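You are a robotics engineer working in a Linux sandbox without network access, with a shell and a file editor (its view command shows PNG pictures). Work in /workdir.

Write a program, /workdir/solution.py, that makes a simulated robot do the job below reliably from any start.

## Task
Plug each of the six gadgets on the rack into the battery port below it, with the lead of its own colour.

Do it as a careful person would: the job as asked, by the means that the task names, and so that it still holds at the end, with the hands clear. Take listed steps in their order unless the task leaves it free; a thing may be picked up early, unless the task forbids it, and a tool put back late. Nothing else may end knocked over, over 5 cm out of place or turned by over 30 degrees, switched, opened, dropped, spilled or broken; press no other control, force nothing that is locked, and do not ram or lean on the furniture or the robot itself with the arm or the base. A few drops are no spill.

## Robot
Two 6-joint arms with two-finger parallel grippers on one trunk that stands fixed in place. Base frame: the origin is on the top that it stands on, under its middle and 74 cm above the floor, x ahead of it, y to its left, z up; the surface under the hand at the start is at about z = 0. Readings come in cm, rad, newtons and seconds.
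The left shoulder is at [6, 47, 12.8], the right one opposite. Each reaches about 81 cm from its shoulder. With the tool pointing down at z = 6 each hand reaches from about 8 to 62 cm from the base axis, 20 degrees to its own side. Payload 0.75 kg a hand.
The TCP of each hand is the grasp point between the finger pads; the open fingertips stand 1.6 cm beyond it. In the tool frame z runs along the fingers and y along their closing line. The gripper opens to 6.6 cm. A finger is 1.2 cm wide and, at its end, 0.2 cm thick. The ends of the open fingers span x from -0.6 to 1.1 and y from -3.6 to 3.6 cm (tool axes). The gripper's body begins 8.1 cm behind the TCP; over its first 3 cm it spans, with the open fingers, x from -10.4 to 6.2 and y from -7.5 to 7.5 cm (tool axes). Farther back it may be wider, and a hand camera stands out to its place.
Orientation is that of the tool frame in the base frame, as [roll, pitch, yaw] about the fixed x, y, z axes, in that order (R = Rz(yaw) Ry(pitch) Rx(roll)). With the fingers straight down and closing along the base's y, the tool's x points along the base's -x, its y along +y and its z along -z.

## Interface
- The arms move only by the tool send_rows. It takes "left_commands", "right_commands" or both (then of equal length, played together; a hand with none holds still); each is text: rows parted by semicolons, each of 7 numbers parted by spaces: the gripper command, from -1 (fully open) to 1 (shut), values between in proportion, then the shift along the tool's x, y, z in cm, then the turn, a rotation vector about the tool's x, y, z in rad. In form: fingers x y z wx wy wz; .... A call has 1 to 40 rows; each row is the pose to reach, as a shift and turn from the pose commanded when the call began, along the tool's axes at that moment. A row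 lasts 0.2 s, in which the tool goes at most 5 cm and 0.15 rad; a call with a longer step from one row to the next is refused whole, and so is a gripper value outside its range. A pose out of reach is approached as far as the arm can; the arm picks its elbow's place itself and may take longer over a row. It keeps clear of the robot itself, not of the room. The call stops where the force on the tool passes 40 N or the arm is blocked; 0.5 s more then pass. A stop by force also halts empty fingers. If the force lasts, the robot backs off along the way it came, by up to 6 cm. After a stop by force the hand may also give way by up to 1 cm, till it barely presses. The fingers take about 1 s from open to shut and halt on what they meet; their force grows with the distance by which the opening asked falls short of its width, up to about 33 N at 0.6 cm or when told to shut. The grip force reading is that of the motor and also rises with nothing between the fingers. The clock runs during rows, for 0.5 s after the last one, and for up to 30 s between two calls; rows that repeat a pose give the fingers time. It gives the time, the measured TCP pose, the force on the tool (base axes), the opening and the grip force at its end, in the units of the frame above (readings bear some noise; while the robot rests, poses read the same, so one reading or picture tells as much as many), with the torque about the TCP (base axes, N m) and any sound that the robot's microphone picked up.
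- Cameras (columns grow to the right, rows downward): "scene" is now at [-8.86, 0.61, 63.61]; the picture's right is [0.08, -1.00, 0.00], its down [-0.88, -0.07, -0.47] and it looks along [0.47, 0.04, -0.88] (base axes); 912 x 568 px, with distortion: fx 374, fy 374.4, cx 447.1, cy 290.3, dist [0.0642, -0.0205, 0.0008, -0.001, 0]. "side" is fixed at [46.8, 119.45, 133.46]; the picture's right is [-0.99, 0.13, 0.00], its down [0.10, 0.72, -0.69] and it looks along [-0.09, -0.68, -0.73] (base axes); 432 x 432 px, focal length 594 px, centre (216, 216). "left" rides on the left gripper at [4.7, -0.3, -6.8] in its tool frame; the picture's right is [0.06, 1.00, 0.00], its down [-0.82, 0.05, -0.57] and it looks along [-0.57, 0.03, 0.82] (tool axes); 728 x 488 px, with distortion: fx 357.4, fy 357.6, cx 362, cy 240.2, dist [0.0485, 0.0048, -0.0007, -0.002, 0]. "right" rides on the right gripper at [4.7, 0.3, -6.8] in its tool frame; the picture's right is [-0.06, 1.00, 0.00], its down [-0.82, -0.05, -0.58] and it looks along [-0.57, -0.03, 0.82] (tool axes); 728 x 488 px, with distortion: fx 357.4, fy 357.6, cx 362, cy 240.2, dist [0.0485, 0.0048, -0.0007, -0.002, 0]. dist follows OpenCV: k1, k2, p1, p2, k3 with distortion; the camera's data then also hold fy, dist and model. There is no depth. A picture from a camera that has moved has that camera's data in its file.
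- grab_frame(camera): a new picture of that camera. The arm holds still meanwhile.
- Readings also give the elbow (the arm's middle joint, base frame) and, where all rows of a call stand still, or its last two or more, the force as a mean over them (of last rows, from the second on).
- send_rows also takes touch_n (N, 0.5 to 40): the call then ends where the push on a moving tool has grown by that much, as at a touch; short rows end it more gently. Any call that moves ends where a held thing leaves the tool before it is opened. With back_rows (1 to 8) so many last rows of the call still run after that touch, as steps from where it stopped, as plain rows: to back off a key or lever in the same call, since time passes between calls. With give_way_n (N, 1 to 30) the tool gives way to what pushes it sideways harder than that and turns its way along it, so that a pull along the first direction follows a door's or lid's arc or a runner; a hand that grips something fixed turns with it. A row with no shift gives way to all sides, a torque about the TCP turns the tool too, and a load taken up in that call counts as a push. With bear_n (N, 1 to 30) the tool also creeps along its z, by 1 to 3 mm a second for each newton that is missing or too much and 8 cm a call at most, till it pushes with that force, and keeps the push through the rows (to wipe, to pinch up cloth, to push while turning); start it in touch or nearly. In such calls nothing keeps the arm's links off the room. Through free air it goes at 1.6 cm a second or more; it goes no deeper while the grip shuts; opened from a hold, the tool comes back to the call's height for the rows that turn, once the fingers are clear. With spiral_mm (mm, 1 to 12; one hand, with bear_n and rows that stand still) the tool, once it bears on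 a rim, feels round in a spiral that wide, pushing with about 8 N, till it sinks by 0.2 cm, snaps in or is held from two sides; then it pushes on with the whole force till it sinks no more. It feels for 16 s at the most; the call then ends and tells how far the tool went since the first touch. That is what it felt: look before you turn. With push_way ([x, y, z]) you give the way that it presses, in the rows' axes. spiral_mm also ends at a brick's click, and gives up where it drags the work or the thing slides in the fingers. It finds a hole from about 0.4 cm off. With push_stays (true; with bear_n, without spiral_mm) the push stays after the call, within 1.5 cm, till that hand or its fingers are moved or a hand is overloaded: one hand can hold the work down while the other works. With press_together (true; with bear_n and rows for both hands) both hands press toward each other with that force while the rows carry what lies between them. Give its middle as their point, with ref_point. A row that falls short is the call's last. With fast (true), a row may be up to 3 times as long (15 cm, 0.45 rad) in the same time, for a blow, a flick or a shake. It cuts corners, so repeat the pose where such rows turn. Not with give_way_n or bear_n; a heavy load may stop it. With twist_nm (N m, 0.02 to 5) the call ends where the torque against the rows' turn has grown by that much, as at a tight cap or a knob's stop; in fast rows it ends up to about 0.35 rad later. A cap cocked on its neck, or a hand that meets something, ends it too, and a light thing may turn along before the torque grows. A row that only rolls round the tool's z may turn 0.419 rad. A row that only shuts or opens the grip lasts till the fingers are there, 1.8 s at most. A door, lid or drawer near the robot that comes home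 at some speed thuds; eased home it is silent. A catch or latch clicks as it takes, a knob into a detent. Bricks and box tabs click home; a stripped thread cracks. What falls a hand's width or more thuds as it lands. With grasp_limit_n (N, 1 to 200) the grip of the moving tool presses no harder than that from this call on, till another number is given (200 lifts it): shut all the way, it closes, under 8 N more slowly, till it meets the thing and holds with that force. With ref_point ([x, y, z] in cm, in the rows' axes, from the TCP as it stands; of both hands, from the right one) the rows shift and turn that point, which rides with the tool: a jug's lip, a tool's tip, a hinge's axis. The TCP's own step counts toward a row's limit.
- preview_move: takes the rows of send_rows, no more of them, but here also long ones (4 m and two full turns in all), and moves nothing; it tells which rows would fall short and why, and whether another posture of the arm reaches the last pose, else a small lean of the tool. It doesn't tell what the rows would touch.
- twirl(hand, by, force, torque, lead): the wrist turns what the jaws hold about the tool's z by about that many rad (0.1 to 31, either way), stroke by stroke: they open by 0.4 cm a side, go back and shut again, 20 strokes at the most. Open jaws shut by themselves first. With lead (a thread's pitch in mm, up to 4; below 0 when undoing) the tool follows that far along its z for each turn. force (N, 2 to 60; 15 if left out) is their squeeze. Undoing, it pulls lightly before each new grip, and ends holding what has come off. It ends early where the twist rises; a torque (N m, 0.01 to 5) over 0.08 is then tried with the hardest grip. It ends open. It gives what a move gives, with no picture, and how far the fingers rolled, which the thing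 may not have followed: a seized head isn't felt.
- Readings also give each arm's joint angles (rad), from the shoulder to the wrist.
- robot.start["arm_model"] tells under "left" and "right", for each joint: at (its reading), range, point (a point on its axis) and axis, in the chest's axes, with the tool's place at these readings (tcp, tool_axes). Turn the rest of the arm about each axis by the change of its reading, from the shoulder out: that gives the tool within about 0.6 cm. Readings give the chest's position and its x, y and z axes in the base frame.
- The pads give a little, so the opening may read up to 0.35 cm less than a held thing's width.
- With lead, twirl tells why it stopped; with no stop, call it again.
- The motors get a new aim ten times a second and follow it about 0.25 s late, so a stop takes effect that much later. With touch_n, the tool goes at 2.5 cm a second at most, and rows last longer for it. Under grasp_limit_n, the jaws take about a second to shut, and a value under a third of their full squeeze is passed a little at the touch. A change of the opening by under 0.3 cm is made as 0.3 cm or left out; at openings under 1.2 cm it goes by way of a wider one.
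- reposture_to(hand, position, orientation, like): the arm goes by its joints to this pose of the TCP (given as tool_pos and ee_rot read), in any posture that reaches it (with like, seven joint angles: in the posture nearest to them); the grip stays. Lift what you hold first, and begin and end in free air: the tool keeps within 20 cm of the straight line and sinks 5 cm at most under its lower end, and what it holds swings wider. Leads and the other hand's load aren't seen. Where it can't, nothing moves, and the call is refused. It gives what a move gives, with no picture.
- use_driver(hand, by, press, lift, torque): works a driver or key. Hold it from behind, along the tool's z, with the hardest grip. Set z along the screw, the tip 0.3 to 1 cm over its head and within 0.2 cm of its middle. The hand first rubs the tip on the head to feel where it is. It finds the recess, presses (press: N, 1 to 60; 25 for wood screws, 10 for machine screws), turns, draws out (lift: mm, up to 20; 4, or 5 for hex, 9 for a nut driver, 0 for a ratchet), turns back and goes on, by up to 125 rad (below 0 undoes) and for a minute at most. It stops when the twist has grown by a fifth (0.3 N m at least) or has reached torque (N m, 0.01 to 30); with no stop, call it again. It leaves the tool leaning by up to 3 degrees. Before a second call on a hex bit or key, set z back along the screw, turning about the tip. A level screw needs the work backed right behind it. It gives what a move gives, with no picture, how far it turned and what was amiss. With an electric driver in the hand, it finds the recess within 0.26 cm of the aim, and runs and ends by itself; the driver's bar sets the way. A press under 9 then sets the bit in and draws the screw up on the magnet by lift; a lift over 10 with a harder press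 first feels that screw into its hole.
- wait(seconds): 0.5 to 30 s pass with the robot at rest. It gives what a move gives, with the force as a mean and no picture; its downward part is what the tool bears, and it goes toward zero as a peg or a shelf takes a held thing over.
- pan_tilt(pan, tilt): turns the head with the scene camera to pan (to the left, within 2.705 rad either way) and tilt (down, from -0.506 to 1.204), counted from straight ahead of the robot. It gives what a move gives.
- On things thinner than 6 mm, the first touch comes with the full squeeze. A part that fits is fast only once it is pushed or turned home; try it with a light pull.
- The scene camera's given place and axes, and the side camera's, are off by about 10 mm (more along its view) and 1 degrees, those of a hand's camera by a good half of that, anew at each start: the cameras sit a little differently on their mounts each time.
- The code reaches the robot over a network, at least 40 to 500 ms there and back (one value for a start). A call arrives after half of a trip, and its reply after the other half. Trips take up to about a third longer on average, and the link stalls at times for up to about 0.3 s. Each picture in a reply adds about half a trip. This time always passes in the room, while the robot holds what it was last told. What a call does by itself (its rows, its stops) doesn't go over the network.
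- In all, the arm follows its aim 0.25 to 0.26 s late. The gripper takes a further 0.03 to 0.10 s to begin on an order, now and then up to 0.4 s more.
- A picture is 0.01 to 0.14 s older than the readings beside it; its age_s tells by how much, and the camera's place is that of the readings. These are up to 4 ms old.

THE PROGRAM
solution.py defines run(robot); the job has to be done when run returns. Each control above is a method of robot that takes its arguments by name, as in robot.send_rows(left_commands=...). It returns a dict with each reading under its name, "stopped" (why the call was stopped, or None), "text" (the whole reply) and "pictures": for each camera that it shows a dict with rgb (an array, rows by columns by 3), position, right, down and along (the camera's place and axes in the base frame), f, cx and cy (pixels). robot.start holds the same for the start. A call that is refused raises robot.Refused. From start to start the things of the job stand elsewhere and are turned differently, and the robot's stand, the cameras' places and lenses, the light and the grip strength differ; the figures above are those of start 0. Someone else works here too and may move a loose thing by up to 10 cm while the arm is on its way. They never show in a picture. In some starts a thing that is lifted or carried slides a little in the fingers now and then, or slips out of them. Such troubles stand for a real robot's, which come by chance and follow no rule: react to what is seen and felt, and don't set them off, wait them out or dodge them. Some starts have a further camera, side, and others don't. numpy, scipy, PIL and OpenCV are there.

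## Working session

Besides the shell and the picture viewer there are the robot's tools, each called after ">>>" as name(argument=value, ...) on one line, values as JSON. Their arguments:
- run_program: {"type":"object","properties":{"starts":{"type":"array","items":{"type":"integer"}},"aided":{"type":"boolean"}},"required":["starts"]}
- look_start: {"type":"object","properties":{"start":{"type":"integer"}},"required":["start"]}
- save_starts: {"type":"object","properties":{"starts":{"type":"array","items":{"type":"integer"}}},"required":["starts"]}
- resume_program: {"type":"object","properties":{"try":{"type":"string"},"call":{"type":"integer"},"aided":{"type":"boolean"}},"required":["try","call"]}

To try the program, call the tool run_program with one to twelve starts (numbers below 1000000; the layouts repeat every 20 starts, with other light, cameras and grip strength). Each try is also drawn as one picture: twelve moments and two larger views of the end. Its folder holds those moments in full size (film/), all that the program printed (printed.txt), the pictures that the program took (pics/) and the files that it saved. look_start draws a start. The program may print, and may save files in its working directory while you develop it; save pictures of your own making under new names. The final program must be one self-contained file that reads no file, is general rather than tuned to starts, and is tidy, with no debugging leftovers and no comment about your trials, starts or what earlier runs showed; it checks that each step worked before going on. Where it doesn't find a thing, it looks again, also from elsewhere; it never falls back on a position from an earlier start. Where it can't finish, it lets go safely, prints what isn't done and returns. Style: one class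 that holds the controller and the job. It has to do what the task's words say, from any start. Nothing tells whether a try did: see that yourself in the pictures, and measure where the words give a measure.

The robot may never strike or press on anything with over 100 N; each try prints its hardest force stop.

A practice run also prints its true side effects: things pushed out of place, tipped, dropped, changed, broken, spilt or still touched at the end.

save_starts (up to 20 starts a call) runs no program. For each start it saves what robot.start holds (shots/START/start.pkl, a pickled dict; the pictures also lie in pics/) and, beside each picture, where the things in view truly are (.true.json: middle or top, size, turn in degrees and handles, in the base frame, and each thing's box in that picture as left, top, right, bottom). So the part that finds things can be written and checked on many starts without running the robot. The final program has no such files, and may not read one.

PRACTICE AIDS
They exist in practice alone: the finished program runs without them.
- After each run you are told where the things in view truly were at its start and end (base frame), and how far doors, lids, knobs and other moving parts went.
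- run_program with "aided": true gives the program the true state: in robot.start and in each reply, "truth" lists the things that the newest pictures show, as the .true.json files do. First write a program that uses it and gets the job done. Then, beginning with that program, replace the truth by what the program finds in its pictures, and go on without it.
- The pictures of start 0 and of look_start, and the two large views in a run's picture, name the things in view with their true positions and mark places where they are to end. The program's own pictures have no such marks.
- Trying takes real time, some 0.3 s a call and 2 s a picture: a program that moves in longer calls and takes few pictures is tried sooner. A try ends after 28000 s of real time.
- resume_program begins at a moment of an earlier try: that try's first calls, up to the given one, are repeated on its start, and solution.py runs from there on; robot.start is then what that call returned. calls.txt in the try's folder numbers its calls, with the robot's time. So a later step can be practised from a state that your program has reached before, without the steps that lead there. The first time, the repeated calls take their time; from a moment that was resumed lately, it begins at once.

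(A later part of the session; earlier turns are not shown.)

```bash
cd /workdir && wc -l src/*.py dev/*.py && cat src/consts.py && cat src/c_job.py
```

```text
   149 src/a_geo.py
   168 src/b_rack.py
   127 src/b_see.py
   550 src/c_job.py
    63 src/consts.py
    15 dev/an1.py
    28 dev/avg.py
    46 dev/ba0.py
    30 dev/ba1.py
    10 dev/build.py
    24 dev/cal1.py
    27 dev/cal2.py
    16 dev/calls.py
    32 dev/col.py
     6 dev/ed.py
    26 dev/fake.py
     5 dev/full.py
    47 dev/hooks.py
    19 dev/id1.py
    10 dev/id2.py
    25 dev/id3.py
    21 dev/kin.py
    14 dev/lib.py
    14 dev/mont.py
    75 dev/p1_geo.py
    26 dev/pl1.py
    16 dev/plot.py
   112 dev/rack0.py
    19 dev/rl.py
    12 dev/showlog.py
    12 dev/snaps.py
    21 dev/steps.py
    43 dev/t1.py
    16 dev/t2.py
    38 dev/t3.py
    10 dev/t4.py
    46 dev/tips.py
    42 dev/tips2.py
    13 dev/tries.py
    38 dev/xbase.py
    13 dev/zoom.py
  2024 total

# Colours as (log red/green, log green/blue), with that of the table top for reference.
HUES = {'orange': (0.68, 0.87), 'red': (1.1, 0.1), 'blue': (-0.47, -0.54),
        'white': (0.02, 0.05), 'green': (-0.8, 0.58), 'yellow': (0.15, 1.25)}
WOOD = np.array([0.19, 0.35])

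# The rack: for each gadget its own port and the battery port below it.
RACK_HALF_WIDTH = 23
LEDGE_HEIGHT = 5.6
PORT_Y = (18.3, 11.9, 4.3, -3.0, -10.3, -17.5)
BATTERY_PORTS = {colour: np.array([0.0, y, 3.0]) for colour, y in zip(HUES, PORT_Y)}
GADGET_PORTS = {colour: BATTERY_PORTS[colour] + (3.7, 0, up) for colour, up in zip(HUES, (6, 5, 5, 5.2, 5, 5.8))}
GADGET_PLUGS = dict(zip(HUES, ('round', 'narrow', 'narrow', 'narrow', 'narrow', 'round')))
PORT_SIZES = {'wide': (1.33, 0.555), 'narrow': (0.94, 0.35), 'round': (0.65, 0.65)}
# Strokes of the numerals over the battery ports, in tenths of a millimetre.
NUMERAL_RISE = 1.935
NUMERALS = (
    ((-40, 31), (1, 47), (1, -41), (-38, -41), (27, -41)),
    ((-34, 30), (-25, 42), (-4, 47), (17, 41), (26, 25), (17, 6), (-21, -20), (-35, -41), (30, -41)),
    ((-33, 32), (-20, 44), (-1, 47), (19, 41), (26, 27), (15, 10), (-8, 4), (17, -3), (28, -20), (19, -37),
     (-2, -42), (-23, -38), (-35, -26)),
    ((14, -41), (14, 47), (5, 47), (-40, -19), (33, -19)),
    ((27, 48), (-27, 48), (-31, 5), (2, 14), (22, 5), (30, -14), (21, -36), (-1, -43), (-22, -39), (-33, -27)),
    ((24, 37), (0, 47), (-22, 38), (-33, 10), (-31, -20), (-20, -38), (0, -43), (20, -35), (26, -15), (19, 5),
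     (0, 12), (-30, -2)))
FACE_CELL = 0.03

# Plugs: length, width and height of the body, and length of the metal tip.
BODIES = {'wide': (2.8, 1.7, 1.2), 'narrow': (2.8, 1.4, 1.2), 'round': (2.8, 1.3, 1.2)}
TIP_LENGTHS = {'wide': 0.9, 'narrow': 0.6, 'round': 1.0}
EDGE_RADIUS = 0.15

# An open finger in the tool frame: the middle of its tip, and its outline as the hand camera sees it.
FINGERTIP = np.array([0.47, 3.3, 1.62])
PINCH = FINGERTIP * (1, 0, 1)
FINGER_OUTLINE = FINGERTIP + np.array([(-1.03, 0, -3), (-0.51, 0, 0), (0.51, 0, 0), (1.03, 2, -3)])

FULL_OPENING = 6.6
PAD_GIVE = 0.115
PICK_TILT = 0.2
ROW_TIME = 0.2
# The soft joints: N m for each rad that a joint is behind its aim; the rad that it sags for each cm by which the tool
# stands out from it; and the rad that it takes to overcome its friction, bare and for each rad of sag.
STIFFNESS = np.array([60, 280, 280, 60, 120, 7])
SAG = np.array([0, 0.4, 0.27, 0.5, 0.45, 0]) / 1000
FRICTION = np.array([3, 1.5, 1.5, 2.5, 3, 2]) / 1000
LOAD_FRICTION = np.array([0, 0.62, 0.62, 0, 0, 0])
# The most, in rad, by which a lasting push may bend a joint; at a little more the robot stops as blocked.
BEND_LIMIT = 0.1
# Height of a held plug at which the rest of its lead hangs clear of everything on the table.
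CARRY_HEIGHT = 42
# Where the loose plug of a lead that is laid out comes to lie, counted from its battery port.
LOOSE_END = np.array([-12.7, -3, -2.4])
# The pushes on a plug, in newtons; for distances from the rack's middle, the push that it takes without being held;
# and the force with which the other hand holds it.
PUSHES = (3, 8, 12, 15, 18, 21, 24, 27)
UNHELD_PUSH = (5, 12, 17), (19, 15.5, 9)
HOLD_DOWN = (-9, 0, -24)
# The places (y, z) around a port at which a plug is tried.
SEARCH = ((0, 0), (0, 0.2), (0, -0.2), (0.3, 0), (-0.3, 0))
# How far a plug's pose may be from its first guess, on the table and in the fingers.
LYING_SPREAD = (1, 1, 0.15, 0.02, 0.02, 0.3)
HELD_SPREAD = (0.3, 0.1, 0.1, 0.005, 0.05, 0.01)


class LeadPlugger:
    """Moves the two arms and does the job. Poses are in the rack frame, where nothing else is said."""

    def __init__(self, robot):
        self.robot = robot
        self.arms = [self.make_arm(name, side) for name, side in (('left', 1), ('right', -1))]
        self.rack = self.head = None
        self.plugged = set()
        self.expected = {}
        self.troubles = RuntimeError, robot.Refused
        self.note(robot.start)
        for arm in self.arms:
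            arm.aim = arm.read

    def make_arm(self, name, side):
        start = self.robot.start
        chain = make_chain(start['arm_model'][name], np.array(start['chest position'], float))
        return SimpleNamespace(name=name, side=side, chain=chain, q=chain.at, offsets=np.zeros(6), rack=np.eye(4),
                               mount=None, wood=WOOD, opening=FULL_OPENING, held=None, bracing=False,
                               aim_known=False)

    def other(self, arm):
        return self.arms[arm.side > 0]

    # -------------------------------------------------------------------------------------------------- moving

    def note(self, reply):
        """Takes over the readings of a reply."""
        self.reply = reply
        for arm in self.arms:
            turn = Rotation.from_euler('xyz', reply[f'{arm.name}_ee_rot']).as_rotvec()
            arm.read = pose(reply[f'{arm.name}_tool_pos'], turn)
            rough = np.array(reply[f'{arm.name}_joint angles'], float)[arm.chain.joints]
            exact = inverse(arm.chain, arm.read, rough)
            arm.q = rough if exact is None else exact
            arm.width = reply[f'{arm.name}_width']
            arm.force = np.array(reply[f'{arm.name}_contact_force'], float)

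    @staticmethod
    def tool(arm, q=None):
        """Where the tool truly is at the joint readings q."""
        return inv(arm.rack) @ forward(arm.chain, (arm.q if q is None else q) + arm.offsets)

    @staticmethod
    def joints(arm, goal, near=None):
        """Joint readings at which the tool truly has the pose; None where it is out of reach."""
        chain, goal = arm.chain, arm.rack @ goal
        shoulder, elbow, wrist = chain.points[[1, 2, 4]]
        out = carry(goal @ inv(chain.tool), wrist) - shoulder
        if norm(out) > norm(elbow - shoulder) + norm(wrist - elbow) - 1.5:
            return None
        if near is None:
            swing = np.arctan2(out[1], out[0]) - np.arctan2(*(wrist - shoulder)[1::-1])
            near = chain.at.copy()
            near[0] += swing * chain.axes[0, 2]
            near[5] += (heading(goal @ inv(chain.tool)) - swing) * chain.axes[5, 2]
            near[5] = (near[5] + np.pi) % (2 * np.pi) - np.pi
        q = inverse(chain, goal, near + arm.offsets)
        if q is None:
            return None
        q = q - arm.offsets
        return q if np.all((q > chain.limits[:, 0] + 0.06) & (q < chain.limits[:, 1] - 0.06)) else None

    def route(self, arm, goals, speed):
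        """Times and joint readings along straight lines through the goals.

        Where a pose is out of reach, the fingers lean away from the shoulder by as much as it takes.
        """
        here = before = self.tool(arm)
        shoulder = carry(inv(arm.rack), arm.chain.points[1])
        times, path, lean = [0], [arm.q], 0
        for goal in goals:
            way = gap(here, goal)
            steps = int(max(norm(way[:3]) / 2, norm(way[3:]) / 0.1)) + 1
            for part in np.outer(np.arange(1, steps + 1) / steps, way):
                wanted = moved(here, part[:3], part[3:])
                axis = np.cross(wanted[:3, 3] - shoulder, (0, 0, 1))
                for lean in np.arange(max(0, lean - 0.15), 0.01 + max(0, wanted[2, 3] - 4) / 20, 0.05):
                    leaning = moved(wanted, turn=axis / norm(axis) * lean)
                    q = self.joints(arm, leaning, path[-1])
                    if q is not None:
                        break
                else:
                    raise RuntimeError(f'the {arm.name} hand cannot reach {wanted[:3, 3].round(1)}')
                step = gap(before, leaning)
                times.append(times[-1] + max(norm(step[:3]) / speed, norm(step[3:]) / 0.55, 1e-3))
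                path.append(q)
                before = leaning
            here = goal
        return np.array(times), np.array(path)

    def move(self, arm, *goals, speed=16, calm=False, **options):
        """Moves the tool through the goals. A calm move is smoothed over the swing of a hanging lead."""
        times, path = self.route(arm, goals, speed)
        clock = np.linspace(0, times[-1], int(times[-1] / ROW_TIME) + 2)
        path = np.transpose([np.interp(clock, times, joint) for joint in path.T])
        for rows in (5, 6) if calm else (2,):
            path = np.transpose([np.convolve(np.pad(joint, rows - 1, 'edge'), np.ones(rows) / rows, 'valid')
                                 for joint in path.T])
        lead = self.aimed(arm) - arm.q - softness(arm.chain, arm.q)[0]
        kept, aims = np.clip(lead, -0.025, 0.025) * (times[-1] < 0.7), []
        for last, q in zip(path, path[1:]):
            sag, band = softness(arm.chain, q)
            lead = np.clip(lead + (q - last) * band / 0.001, np.minimum(kept, -band), np.maximum(kept, band))
            aims.append(forward(arm.chain, q + sag + lead))
        for first in range(0, len(aims), 36):
            halt = self.send(arm, aims[first:first + 36], **options)
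            if halt:
                raise RuntimeError(halt)

    @staticmethod
    def aimed(arm):
        """The joint angles at which the motors aim."""
        q = inverse(arm.chain, arm.aim, arm.q)
        return arm.q if q is None else q

    def press(self, arm, goal, force=(0, 0, 0)):
        """Aims the soft joints so far past the goal that the fingertips, held back there, push with the force.

        A wiggle frees the joints from their friction. What would bend them too far to last is added as a short shove.
        """
        q = self.joints(arm, goal, arm.q)
        if q is None:
            raise RuntimeError(f'the {arm.name} hand cannot reach the rack')
        sag, band = softness(arm.chain, q)
        jacobian = forward(arm.chain, q, True)[1]
        force, lever = arm.rack[:3, :3] @ force, (arm.rack @ goal)[:3, :3] @ PINCH
        bend = jacobian.T @ np.r_[force, np.cross(lever, force)] / 100 / STIFFNESS
        shove = bend * (1 - BEND_LIMIT / max(BEND_LIMIT, np.abs(bend).max()))
        start, end = self.aimed(arm), q + sag + bend - shove
        path = list(np.linspace(start, end, int(np.abs(end - start).max() / 0.015) + 3)[1:])
        if force.any():
            path += [end + (band + 0.004) * part for part in (1, -1, 1, -0.8, 0.5, 0)]
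        if shove.any():
            path.append(end + shove * min(1, 4.6 / norm(jacobian[:3] @ shove), 0.13 / norm(jacobian[3:] @ shove)))
        self.send(arm, [forward(arm.chain, q) for q in path])

    def send(self, arm, aims, **options):
        """Sends poses, given as the robot reads them, as rows. Gives the reason if they were cut short."""
        rows, last = [], arm.aim
        for aim in aims:
            way = gap(last, aim)
            steps = int(max(norm(way[:3]) / 4.8, norm(way[3:]) / 0.135)) + 1
            rows += [twist(inv(arm.aim) @ moved(last, way[:3] * k / steps, way[3:] * k / steps))
                     for k in range(1, steps + 1)]
            last = aim
        grip = 1 - 2 * arm.opening / FULL_OPENING
        text = ';'.join(' '.join(f'{value:.5f}' for value in (grip, *row)) for row in rows)
        self.note(self.robot.send_rows(**{f'{arm.name}_commands': text}, **options))
        arm.aim = last
        halt = self.reply['stopped'] or next((key for key in self.reply if 'as far as' in key), None)
        if halt:
            for each in self.arms if self.reply['stopped'] else [arm]:
                each.aim, each.aim_known = each.read, False
        return halt

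    def resync(self, arm):
        """After a stop the robot's aim is not known; in free air, this sets it to where the tool is."""
        if not arm.aim_known:
            aim = arm.read
            self.note(self.robot.reposture_to(hand=arm.name, position=list(self.reply[f'{arm.name}_tool_pos']),
                                              orientation=list(self.reply[f'{arm.name}_ee_rot']),
                                              like=list(self.reply[f'{arm.name}_joint angles'])))
            arm.aim, arm.aim_known = aim, True

    def set_fingers(self, arm, opening):
        arm.opening = opening
        self.send(arm, [arm.aim] * 2)

    def park(self, *arms):
        """Takes hands up and out to their own sides, clear of the table's middle and of the head's view."""
        for arm in arms:
            here = self.tool(arm)
            goal = inv(arm.rack) @ hand_pose((30, 48 * arm.side, 24))
            if norm(gap(here, goal)[:3]) > 4:
                self.move(arm, moved(here, (0, 0, max(0, 18 - here[2, 3]))), goal, speed=20)
            self.resync(arm)

    # ------------------------------------------------------------------------------------------------- looking

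    def grab(self, camera):
        return make_view(self.robot.grab_frame(camera=camera)['pictures'][camera])

    def find_rack(self):
        """Places the rack and the head's camera in the base frame, by the rack's marks."""
        def placed(x):
            return rough @ pose((x[0], x[1], 0), (0, 0, x[2]))

        def camera(x):
            return view.given @ pose(x[3:6], x[6:])

        for pan, tilt in ((0, 1.0), (0.1, 0.95), (-0.1, 1.05)):
            self.note(self.robot.pan_tilt(pan=pan, tilt=tilt))
            view = self.grab('scene')
            rough = spot_rack(view)
            view.pose = inv(rough) @ view.given
            view.wood = table_colour(view)
            points, pixels = sight_rack(view, (1.5, 0.6, 0.3), (1, 1, 1.5, 0.02, 0.02, 0.02), 0.7)
            if len(points) >= 4:
                break
        else:
            raise RuntimeError('the rack does not show in the head camera')
        x = solve(lambda x: (project(view, points, inv(placed(x)) @ camera(x)) - pixels) / 0.4, np.zeros(9),
                  (9, 9, 1, 0.7, 0.7, 2, 0.012, 0.012, 0.012))
        self.rack = placed(x)
        view.pose = inv(self.rack) @ camera(x)
        self.head = SimpleNamespace(view=view, shift=np.eye(4))

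    def overview(self):
        """A picture from the head. If the rack has moved, its frame goes along."""
        view, first = self.grab('scene'), self.head.view
        step = inv(self.head.shift) @ rack_shift(first, view)
        if norm(step[:2, 3]) + abs(heading(step)) * RACK_HALF_WIDTH > 0.45:
< truncated lines 322-370 >
..., pixels in arm.sightings]
            if arm.fingertips is not None:
                tips = FINGERTIP * [(1, -1, 1), (1, 1, 1)]
                errors.append((project(arm.sightings[0][0], tips, arm.mount) - arm.fingertips) / 1.5)
            return np.vstack(errors)

        arm.errors = solve(misfit, arm.errors, (3, 3, 0.4, 0.1, 0.015, 0.015, 0.05, 0.05, 0.05) + (0.7,) * 3 + (0.01,) * 3)
        return misfit(arm.errors)

    # ------------------------------------------------------------------------------------------------- picking

    @staticmethod
    def candidates(view, colour):
        """Poses at which the head's picture may show a loose plug; of equally likely ones, the farthest first."""
        found = spot_plugs(view, colour, (-2, 0, 1), (32, 62), 4)
        found.sort(key=lambda one: -one.score - 0.03 * one.pose[0, 3])
        return [one.pose for one in found]

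    @staticmethod
    def grasp_pose(plug):
        """Tool pose at which the fingertips straddle a lying plug; beside the rack, the hand leans away from it."""
        x, y, z = carry(plug, (-0.2, 0, 0))
        lean = np.interp(abs(y) - RACK_HALF_WIDTH, (-1, 0, 3, 4, 6.5, 8), (0, 0.22, 0.22, 0.15, 0.15, 0)) * (x > -2)
        hand = hand_pose((x, y, z - 0.15 + lean), heading(plug), PICK_TILT)
        return moved(hand, turn=(-lean * np.sign(y), 0, 0)) @ pose(-PINCH)

    def reaches(self, arm, *points):
        """Whether the hand can hold a level plug at all of these points."""
        return all(self.joints(arm, self.grasp_pose(pose(point))) is not None for point in points)

    def serves(self, arm, colour):
        """Whether the hand can work at a gadget's ports and before them, and leaves room for the other on the rack."""
        port, beyond = BATTERY_PORTS[colour], np.array([0, -arm.side, 0])
        return port @ beyond < 6 and self.reaches(arm, port + beyond, GADGET_PORTS[colour] + beyond,
                                                  port + LOOSE_END + 3 * beyond)

    def fetch(self, colour, kind):
        """Finds a plug and takes it up; gives the arm that holds it."""
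        expected = self.expected.pop((colour, kind), None)
        if expected is None:
            self.park(*self.arms)
        view = self.overview()
        for guess in self.candidates(view, colour) if expected is None else [expected]:
            able = [arm for arm in self.arms if self.reaches(arm, guess[:3, 3])]
            if not able:
                continue
            arm = max(able, key=lambda arm: (self.serves(arm, colour),
                                             carry(self.rack, BATTERY_PORTS[colour])[1] * arm.side))
            self.park(self.other(arm))
            plug = self.hover(arm, colour, kind, guess)
            if plug is not None:
                self.pick(arm, colour, kind, plug)
                return arm
        raise RuntimeError('it is not to be seen')

    def hover(self, arm, colour, kind, guess):
        """Looks down on a place. Gives the pose of the plug if it lies there."""
        arm.opening = FULL_OPENING
        goal = hand_pose((*guess[:2, 3], 12.5), 0, -0.1) @ pose((1.5, 0, 0))
        self.move(arm, moved(goal, (0, 0, 3)), goal)
        self.resync(arm)
        view, fits = self.look(arm), []
        for found in spot_plugs(view, colour, (*guess[:2, 3], rest_height(guess)), (12, 12)):
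            plug, share = fit_plug(view, colour, kind, found.pose, LYING_SPREAD)
            rival = 0.6
            if kind == 'wide':
                rival = max(rival, fit_plug(view, colour, GADGET_PLUGS[colour], found.pose, LYING_SPREAD)[1])
            if share > rival:
                fits.append((share, plug))
        return max(fits, key=lambda fit: fit[0], default=(0, None))[1]

    def pick(self, arm, colour, kind, plug):
        """Takes up a lying plug, after a second look from close by."""
        arm.opening = BODIES[kind][1] + 1.3
        self.move(arm, *(self.grasp_pose(plug) @ pose((0, 0, -back)) for back in (6, 2)), speed=8)
        plug, share = fit_plug(self.look(arm), colour, kind, plug, LYING_SPREAD)
        if share < 0.6:
            raise RuntimeError('it has moved')
        self.move(arm, moved(self.grasp_pose(plug), (0, 0, 0.5)), speed=2.5, touch_n=22)
        self.move(arm, self.grasp_pose(plug), speed=2, touch_n=22)
        self.set_fingers(arm, 0)
        x, _, z = carry(inv(self.tool(arm)), plug[:3, 3])
        axis = self.tool(arm)[:3, :3].T @ plug[:3, 0]
        arm.held = SimpleNamespace(colour=colour, kind=kind, pose=pose((x, 0, z), (0, np.arctan2(-axis[2], axis[0]), 0)))
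        if abs(arm.width + PAD_GIVE - BODIES[kind][1]) > 0.13:
            raise RuntimeError(f'the fingers shut to {arm.width} cm on it')
        self.move(arm, self.tool(arm) @ pose((0, 0, -3)), speed=6)
        self.check_held(arm)

    def check_held(self, arm):
        """Measures how the plug sits in the fingers, and gives the picture."""
        held, view, tool = arm.held, self.look(arm), self.tool(arm)
        seen, share = fit_plug(view, held.colour, held.kind, tool @ held.pose, HELD_SPREAD)
        if share > 0.5:
            held.pose = inv(tool) @ seen
        return view

    def let_go(self, arm):
        """Frees the fingers from what they hold or bear on, and takes them up and away."""
        if arm.held:
            self.set_fingers(arm, 2.8)
        if arm.bracing:
            self.press(arm, self.tool(arm))
        arm.held, arm.bracing, here = None, False, self.tool(arm)
        if here[2, 3] < 14:
            self.move(arm, here @ pose((-0.3, 0, -2)), here @ pose((-0.3, 0, here[2, 3] - 16)), speed=10)

    # ------------------------------------------------------------------------------------------------ carrying

    def holding(self, arm, xyz):
        """Tool pose that puts the held plug level at a point, facing the rack."""
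        return pose(xyz) @ inv(arm.held.pose)

    def lift_lead(self, arm):
        """Lifts the whole lead by the held plug, and takes it back to before the rack."""
        x, y, _ = carry(self.tool(arm), arm.held.pose[:3, 3])
        self.move(arm, self.tool(arm) @ pose((0, 0, -7)), self.holding(arm, (x - 5, y, CARRY_HEIGHT)),
                  self.holding(arm, (min(x - 5, -5), y, CARRY_HEIGHT)), speed=12, calm=True)

    def lay_lead(self, arm, xyz):
        """Takes the held plug to a point so that its hanging lead comes to lie behind it in a U."""
        x, y, z = xyz
        self.move(arm, self.holding(arm, (x, y - 2.5, CARRY_HEIGHT)), speed=12, calm=True)
        points = (x, y - 2.5, 31), (x - 6, y - 2.5, 23), (x - 7, y + 1.5, 10), (x - 5, y + 1.5, z + 1.5), xyz
        self.move(arm, *(self.holding(arm, point) for point in points), speed=9, calm=True)

    def meeting_place(self, colour):
        """The place before the rack, nearest to a gadget's ports, at which both hands reach a plug."""
        spots = [np.array([-6, y, 0.9]) for y in np.arange(-25, 25)
                 if all(self.reaches(arm, (-6, y - 2 * arm.side, 1)) for arm in self.arms)]
        if not spots:
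            raise RuntimeError('no place before the rack is in reach of both hands')
        return min(spots, key=lambda spot: abs(spot[1] - BATTERY_PORTS[colour][1]))

    def hand_over(self, arm):
        """Lays the held lead down for the other hand."""
        spot = self.meeting_place(arm.held.colour)
        self.lift_lead(arm)
        self.lay_lead(arm, spot)
        self.expected[arm.held.colour, 'wide'] = pose(spot)
        self.let_go(arm)

    # ------------------------------------------------------------------------------------------------ plugging

    def tip(self, arm):
        """Where the tip of the held plug is."""
        return carry(self.tool(arm) @ arm.held.pose, (BODIES[arm.held.kind][0] / 2 + TIP_LENGTHS[arm.held.kind], 0, 0))

    def tip_at(self, arm, xyz):
        """Tool pose that puts the tip of the held plug at a point."""
        return self.holding(arm, np.subtract(xyz, (BODIES[arm.held.kind][0] / 2 + TIP_LENGTHS[arm.held.kind], 0, 0)))

    def hold_rack(self, arm, port):
        """Bears down on the battery, between two leads and clear of the hand at the port, against that hand's push."""
        if not arm.bracing:
            gaps = np.convolve(PORT_Y, (0.5, 0.5), 'valid') - arm.side
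            spot = np.array([1.8, min(gaps, key=lambda y: abs(y - port[1] - 17 * arm.side)), LEDGE_HEIGHT])
            x, y, _ = spot - carry(inv(arm.rack), arm.chain.points[1])
            poses = [hand_pose(spot + (0, 0, tilt / 2), np.arctan2(y, x), tilt) @ pose(-PINCH)
                     for tilt in (0.3, 0.45, 0.6, 0.75, 0.9)]
            goal = next((one for one in poses if self.joints(arm, moved(one, (0, 0, 4))) is not None), poses[-1])
            self.resync(arm)
            arm.opening, arm.bracing = 0.3, True
            self.move(arm, goal @ pose((0, 0, -14)), moved(goal, (0, 0, 1.5)))
            self.move(arm, goal, speed=2.5)
        self.press(arm, self.tool(arm), HOLD_DOWN)

    def insert(self, arm):
        """Plugs in the held plug, which stands before its port. Where it misses the mouth, it is tried close by."""
        self.overview()
        port = sight_port(self.check_held(arm), port_of(arm.held.colour, arm.held.kind))
        for aside in SEARCH:
            self.set_on(arm, port + (0, *aside))
            if self.push_home(arm, port + (0, *aside)):
                return
            self.move(arm, self.tip_at(arm, port + (-2.6, *aside)), speed=3)
            self.resync(arm)
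            self.check_held(arm)
        raise RuntimeError('it does not go in')

    def set_on(self, arm, port):
        """Sets the tip of the held plug on the port, anew if the soft arm arrives off its middle."""
        trim = np.zeros(2)
        self.move(arm, self.tip_at(arm, port - (1.1, 0, 0)), speed=3)
        for tolerance in (0.09, 0.11, 0.13, 0.16):
            for depth in (-0.6, -0.25, 0.05):
                self.move(arm, self.tip_at(arm, port + (depth, *trim)), speed=3)
                off = (self.tip(arm) - port)[1:]
                trim -= off * 0.35
            if np.abs(off).max() < tolerance:
                break

    def push_home(self, arm, port):
        """Pushes the held plug harder and harder while it is in the port's mouth; tells whether it snapped in."""
        length, helper = TIP_LENGTHS[arm.held.kind], self.other(arm)
        off = self.tip(arm) - port
        for force in PUSHES:
            if force > np.interp(abs(port[1]), *UNHELD_PUSH) and not (helper.bracing and helper.aim_known):
                self.hold_rack(helper, port)
            self.press(arm, self.tip_at(arm, port + (max(off[0], 0) + 0.25, *off[1:] / 2)), (force, 0, 0))
            off = self.tip(arm) - port
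            snapped = 'snap' in self.reply.get('heard', '')
            missed = force >= 15 and off[0] < 0.2 + length / 6
            if snapped or missed or off[0] > length + 0.6:
                break
        self.press(arm, self.tool(arm))
        snapped = snapped or 'snap' in self.reply.get('heard', '')
        if not snapped and off[0] > length + 0.6:
            self.move(arm, moved(self.tool(arm), (-4.5, 0, 0)), speed=3)
            raise RuntimeError('its port gives way')
        return snapped

    def connect(self, colour, kind):
        """Plugs in one end of a lead."""
        arm = self.fetch(colour, kind)
        if kind == 'wide':
            if not self.serves(arm, colour):
                self.hand_over(arm)
                arm = self.fetch(colour, kind)
            self.lift_lead(arm)
            self.lay_lead(arm, BATTERY_PORTS[colour] - (4.5, 0, 0))
            self.expected[colour, GADGET_PLUGS[colour]] = pose(BATTERY_PORTS[colour] + LOOSE_END)
        else:
            self.move(arm, moved(self.tool(arm), (0, 0, 5)), self.holding(arm, GADGET_PORTS[colour] - (9, 0, -1)),
                      self.holding(arm, GADGET_PORTS[colour] - (4.8, 0, 0)), speed=8)
        self.insert(arm)
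        self.plugged.add((colour, kind))
        self.let_go(self.other(arm))
        self.park(self.other(arm))
        self.let_go(arm)

    def put_down(self, arm):
        """Lays the held plug on the table before the rack, unless it is down already or sticks in a port."""
        x, y, z = self.tip(arm)
        port = port_of(arm.held.colour, arm.held.kind)
        if arm.held.kind != 'wide':
            if z > 2.2 and x < port[0]:
                spot = BATTERY_PORTS[arm.held.colour] + LOOSE_END + (0, 0, 0.3)
                self.move(arm, self.tip_at(arm, (min(x, -6), y, z)), self.holding(arm, spot), speed=8)
        elif z > 12:
            self.lay_lead(arm, np.array([-6, np.clip(y, -18, 18), 0.9]))
        elif z > 2.2 and x < 0 and abs(y) < RACK_HALF_WIDTH:
            self.move(arm, self.holding(arm, (-6, y, z)), self.holding(arm, (-6, y, 0.9)), speed=6)

    def recover(self):
        """After a step has failed, puts down what a hand holds and takes both hands up."""
        for arm in sorted(self.arms, key=lambda arm: not arm.bracing):
            if arm.held and arm.width > 0.8:
                with suppress(*self.troubles):
                    self.put_down(arm)
            for _ in range(2):
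                with suppress(*self.troubles):
                    self.let_go(arm)

    def plan(self):
        """The ends in their order.

        A plugged lead sags to the right, so the work goes from right to left. A lead that has to change hands to the
        right of its own ports does so first, while the table is free there.
        """
        view, left = self.overview(), self.arms[0]
        early = [(colour, 'wide') for colour in HUES if self.meeting_place(colour)[1] < BATTERY_PORTS[colour][1] - 2
                 and not self.reaches(left, *(guess[:3, 3] for guess in self.candidates(view, colour)[:1]))]
        return early + [(colour, kind) for colour in reversed(HUES) for kind in ('wide', GADGET_PLUGS[colour])]

    def run(self):
        try:
            self.park(*self.arms)
            self.find_rack()
            for arm in self.arms:
                self.survey(arm)
                self.park(arm)
            for colour, kind in self.plan():
                for _ in range(3):
                    if (colour, kind) in self.plugged or kind != 'wide' and (colour, 'wide') not in self.plugged:
                        break
                    try:
                        self.connect(colour, kind)
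                    except self.troubles as trouble:
                        print(f'{colour} {kind} plug: {trouble}')
                        self.recover()
            self.park(*self.arms)
        except self.troubles as trouble:
            print(f'Cannot go on: {trouble}')
        missing = [f'{colour} {kind} plug' for colour in HUES for kind in ('wide', GADGET_PLUGS[colour])
                   if (colour, kind) not in self.plugged]
        print('Not plugged in: ' + ', '.join(missing) if missing else 'All six gadgets are plugged in.')
```

```bash
cd /workdir && cat src/a_geo.py && cat src/b_see.py
```

```text
"""Connects six gadgets on a rack to the battery ports below them, each with the lead of its own colour.

Lengths are in cm. The rack frame has its origin on the table under the middle of the battery's face, with x into
the rack, y to the left and z up. A plug's frame sits in the middle of its body, with x toward its tip and z across
its flat sides.
"""
from contextlib import suppress
from itertools import product
from types import SimpleNamespace

import cv2
import numpy as np
from scipy.spatial.transform import Rotation

inv = np.linalg.inv
norm = np.linalg.norm
#CONSTANTS


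# ---------------------------------------------------------------------------------------------------- geometry

def pose(xyz=(0, 0, 0), rotvec=(0, 0, 0)):
    """4 x 4 pose from a position and a rotation vector."""
    out = np.eye(4)
    out[:3, :3] = cv2.Rodrigues(np.array(rotvec, float))[0]
    out[:3, 3] = xyz
    return out


def twist(frame):
    """Position and rotation vector of a pose, as six numbers."""
    return np.r_[frame[:3, 3], Rotation.from_matrix(frame[:3, :3]).as_rotvec()]


def gap(start, end):
    """Shift and turn, in the outer axes, that lead from one pose to another."""
    return np.r_[end[:3, 3] - start[:3, 3], twist(end @ inv(start))[3:]]


def moved(frame, shift=(0, 0, 0), turn=(0, 0, 0)):
    """The pose shifted, and turned about its own origin, in the outer axes."""
    out = pose(rotvec=turn) @ frame
    out[:3, 3] = frame[:3, 3] + shift
    return out


def carry(frame, points):
    return np.asarray(points, float) @ frame[:3, :3].T + frame[:3, 3]


def heading(frame):
    return np.arctan2(frame[1, 0], frame[0, 0])


def hand_pose(xyz, yaw=0.0, tilt=0.0):
    """Tool pose with the fingers down and the camera behind them; tilt swings the fingers forward."""
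    return pose(xyz, (0, 0, yaw)) @ pose(rotvec=(0, np.pi - tilt, 0))


def solve(misfit, x, spread, tolerances=(30, 10, 4, 2, 2)):
    """Robust Gauss-Newton fit of x, which is expected to lie within spread of zero."""
    x = np.array(x, float)
    prior = np.diag(1 / np.square(spread))
    for tolerance in tolerances:
        r = misfit(x)
        slope = np.stack([(misfit(x + step) - r).ravel() / 1e-5 for step in np.eye(len(x)) * 1e-5], 1)
        weight = np.repeat(1 / (1 + np.mean(r.reshape(len(r), -1) ** 2, 1) / tolerance ** 2), r.size // len(r))
        x -= np.linalg.solve(slope.T * weight @ slope + prior, slope.T @ (weight * r.ravel()) + prior @ x)
    return x


# -------------------------------------------------------------------------------------------------- kinematics

def make_chain(model, chest):
    """The six moving joints of an arm, in the base frame."""
    joints = [i for i, (low, high) in enumerate(model['range']) if high > low]
    at, limits, points, axes = (np.array(model[key], float)[joints] for key in ('at', 'range', 'point', 'axis'))
    tool = pose(np.add(model['tcp'], chest), Rotation.from_matrix(np.transpose(model['tool_axes'])).as_rotvec())
    return SimpleNamespace(joints=joints, at=at, limits=limits, points=points + chest, tool=tool,
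                           axes=axes / norm(axes, axis=1, keepdims=True))


def forward(chain, q, with_jacobian=False):
    frame, axes, points = np.eye(4), [], []
    for axis, point, angle in zip(chain.axes, chain.points, q - chain.at):
        axes.append(frame[:3, :3] @ axis)
        points.append(carry(frame, point))
        step = pose(rotvec=axis * angle)
        step[:3, 3] = point - step[:3, :3] @ point
        frame = frame @ step
    tool = frame @ chain.tool
    return (tool, np.c_[np.cross(axes, tool[:3, 3] - points), axes].T) if with_jacobian else tool


def inverse(chain, goal, q):
    """Joint angles near q that give the pose; None where there are none."""
    for _ in range(40):
        tool, jacobian = forward(chain, q, True)
        step = np.linalg.lstsq(jacobian, gap(tool, goal), rcond=None)[0]
        q = q + step / max(1, np.abs(step).max() / 0.3)
        if np.abs(step).max() < 1e-4:
            return q
    return None


def softness(chain, q):
    """What has to be added to the joints' aims against gravity, and what more either way against friction."""
    sag = SAG * forward(chain, q, True)[1][2]
    return sag, FRICTION + LOAD_FRICTION * np.abs(sag)


# ----------------------------------------------------------------------------------------------------- cameras

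def make_view(picture):
    axes = np.c_[picture['right'], picture['down'], picture['along']]
    given = pose(picture['position'], Rotation.from_matrix(axes).as_rotvec())
    return SimpleNamespace(rgb=np.ascontiguousarray(picture['rgb'], np.float32), given=given, pose=given, wood=WOOD,
                           f=np.array([picture['f'], picture.get('fy', picture['f'])]),
                           centre=np.array([picture['cx'], picture['cy']]),
                           dist=np.array(picture.get('dist', np.zeros(5)), float))


def project(view, points, camera=None):
    """Pixels of points, given in the frame in which the camera has its pose."""
    q = carry(inv(view.pose if camera is None else camera), points)
    x, y = np.moveaxis(np.clip(q[..., :2] / np.maximum(q[..., 2:], 1e-3), -1.6, 1.6), -1, 0)
    k1, k2, p1, p2, k3 = view.dist
    r = x * x + y * y
    s = 1 + r * (k1 + r * (k2 + r * k3))
    return np.stack([x * s + 2 * p1 * x * y + p2 * (r + 2 * x * x),
                     y * s + 2 * p2 * x * y + p1 * (r + 2 * y * y)], -1) * view.f + view.centre


def sample(image, pixels):
    """Image values at a 2-D array of pixels; zero outside the picture."""
    return cv2.remap(image, pixels.astype(np.float32), None, cv2.INTER_LINEAR)


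def inside(view, pixels, margin=1):
    return np.all((pixels >= margin) & (pixels <= np.array(view.rgb.shape[1::-1]) - 1 - margin), -1)


def peak_offset(before, peak, after):
    return 0.5 * (before - after) / (before - 2 * peak + after - 1e-9)


def chroma(rgb):
    level = np.log(rgb + 15)
    return level[..., :2] - level[..., 1:]


def likeness(rgb, colour, wood):
    """How far colours lie on the way from that of the table (0) to the named one (1)."""
    way = HUES[colour] - WOOD
    off = (chroma(rgb) - wood) / (way @ way)
    along = off @ way
    return np.minimum(along, 3 - along) - np.abs(off @ (-way[1], way[0]))


def colour_map(view, colour):
    """For each pixel, from 0 to 1, whether it shows the named colour."""
    rgb = cv2.GaussianBlur(view.rgb, (0, 0), 0.8)
    share = np.clip(likeness(rgb, colour, view.wood) * 4 - 1, 0, 1)
    if colour == 'white':
        share *= np.clip((rgb[..., 1] - 50) / 30, 0, 1)
    return share.astype(np.float32)


# ------------------------------------------------------------------------------------------------------- plugs

def rest_height(plug):
    """Height at which a plug is likely to lie: on a mat beside the rack, or else on the bare table."""
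    return 1.2 if abs(plug[1, 3]) > RACK_HALF_WIDTH + 1 else 0.6


def spot_plugs(view, colour, middle, reach, count=4):
    """Likely plugs of a colour that lie level, within reach (x, y) of a point and off the rack, best first."""
    cell = 0.2
    xs, ys = (np.arange(-r - 5, r + 5, cell) + m for r, m in zip(reach, middle))
    grid = np.stack(np.meshgrid(xs, ys, middle[2], indexing='ij'), -1)[:, :, 0]
    plan = sample(colour_map(view, colour), project(view, grid))
    x, y = np.mgrid[-22:23, -22:23] * cell
    yaws = np.arange(-18, 18) * np.pi / 18
    scores = []
    for yaw in yaws:
        along, across = x * np.cos(yaw) + y * np.sin(yaw), np.abs(y * np.cos(yaw) - x * np.sin(yaw))
        body = (np.abs(along) < 1.3) * (across < 0.65) * (0.1 + across)
        sides = (np.abs(along) < 2.2) & (np.abs(across - 1.6) < 0.3)
        cord = (np.abs(along + 2.5) < 0.6) & (across < 0.3)
        ahead = (np.abs(along - 2.7) < 0.6) & (across < 0.5)
        kernel = sum(weight * part / part.sum() for weight, part in ((1, body), (-1, sides), (0.3, cord), (-0.3, ahead)))
        scores.append(cv2.filter2D(plan, -1, kernel, borderType=cv2.BORDER_CONSTANT))
    best, which = np.max(scores, 0), np.argmax(scores, 0)
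    best[np.any(np.abs(grid - middle)[..., :2] > reach, -1)] = 0
    sights = view.pose[:3, 3] - grid
    for rise in (0, 4, 8):
        passing = grid + sights * rise / sights[..., 2:]
        best[(passing[..., 0] > -3.5) & (np.abs(passing[..., 1]) < RACK_HALF_WIDTH - 2)] = 0
    found = []
    while len(found) < count and best.max() > 0.35:
        at = np.unravel_index(best.argmax(), best.shape)
        found.append(SimpleNamespace(pose=pose(grid[at], (0, 0, yaws[which[at]])), score=best[at]))
        best[norm(grid - grid[at], axis=-1) < 3.5] = 0
    return found


def plug_outline(size, eye, pale):
    """Points on the outline of a plug's body seen from the eye, with outward and lengthwise directions.

    A pale body looks like its metal tip, so of its front only the shoulders are given.
    """
    half = np.array(size) / 2 - EDGE_RADIUS
    rows = []
    for axis, signs in product(range(3), product((-1, 1), repeat=2)):
        corner = np.insert(signs, axis, 0)
        if np.sum(corner * eye > half) != 1:
            continue
        way, pieces = np.eye(3)[axis], int(half[axis] / (0.13, 0.08, 0.13)[axis])
        for place in (np.arange(pieces) + 0.5) / pieces * 2 - 1:
            point = (corner + way * place) * half
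            out = np.cross(way, point - eye)
            out *= np.sign(out @ corner) / norm(out)
            shoulder = pale and corner[0] > 0 and axis == 1
            if shoulder:
                point[1] = np.copysign(half[1] + 0.02, place)
            rows.append((point + out * EDGE_RADIUS, out, way * (0.3 if shoulder else 1)))
    points, outward, lengthwise = np.moveaxis(rows, 1, 0)
    sleeve = np.outer(-size[0] / 2 - np.arange(0, 2, 0.2), (1, 0, 0)) - eye
    sights = (points - eye) / norm(points - eye, axis=1, keepdims=True)
    free = norm(np.cross(sights[:, None], sleeve), axis=-1).min(1) > 0.4
    return points[free], outward[free], lengthwise[free]


def plug_edges(view, colour, plug, outline, span):
    """How far outside each outline point the plug's colour ends, and how plainly."""
    points, outward, lengthwise = (part[:, None, None] for part in outline)
    step, window = 0.01, 18
    offsets = np.arange(-round(span / step) - window, round(span / step) + window + 1) * step
    strips = points + outward * offsets[:, None] + lengthwise * np.linspace(-0.1, 0.1, 5)[:, None, None]
    pixels = project(view, carry(plug, strips))
    profile = sample(view.rgb, pixels.reshape(-1, len(offsets), 2)).reshape(*strips.shape).mean(1)
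    profile = cv2.GaussianBlur(profile, (13, 1), 2)
    share = np.clip(likeness(profile, colour, view.wood) * 2, 0, 1)
    if colour == 'white':
        blue = profile[..., 2]
        share = np.clip(blue / np.percentile(blue[:, :window], 70) * 1.4, 0, 1) * (1 + share) / 2
    total = np.cumsum(share, 1)
    drop = (2 * total[:, window:-window] - total[:, :-2 * window] - total[:, 2 * window:]) / window
    change = norm(np.gradient(np.sqrt(profile + 15), axis=1), axis=-1)[:, window:-window]
    best = np.argmax(np.maximum(drop, 0) ** 2 * change, 1)
    plain = drop[np.arange(len(best)), best] * inside(view, pixels).all((1, 2))
    return offsets[window + best], plain


def fit_plug(view, colour, kind, start, spread):
    """Pose of a plug near the start pose, and the share of its outline that the picture bears out."""
    def placed(x):
        return start @ pose(x[:3], x[3:])

    def misfit(x):
        return np.sum((project(view, carry(placed(x), points)) - seen) * normals, 1) / 0.03

    x = np.zeros(6)
    for span in (0.6, 0.3, 0.12):
        plug = placed(x)
        outline = plug_outline(BODIES[kind], carry(inv(plug), view.pose[:3, 3]), colour == 'white')
        offsets, plain = plug_edges(view, colour, plug, outline, span)
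        points, outward, lengthwise, offsets = (part[plain > 0.2] for part in (*outline, offsets))
        if len(points) < 8:
            return start, 0.0
        edge = points + outward * offsets[:, None]
        seen, out, along = (project(view, carry(plug, edge + 0.01 * way)) for way in (0, outward, lengthwise))
        normals = (along - seen)[:, ::-1] * (1, -1)
        normals *= 0.01 / np.sum(normals * (out - seen), 1, keepdims=True)
        x = solve(misfit, x, spread, (span * 25, span * 12, span * 12))
    return placed(x), np.sum(1 / (1 + (misfit(x) / 2.5) ** 2)) / len(plain)
```

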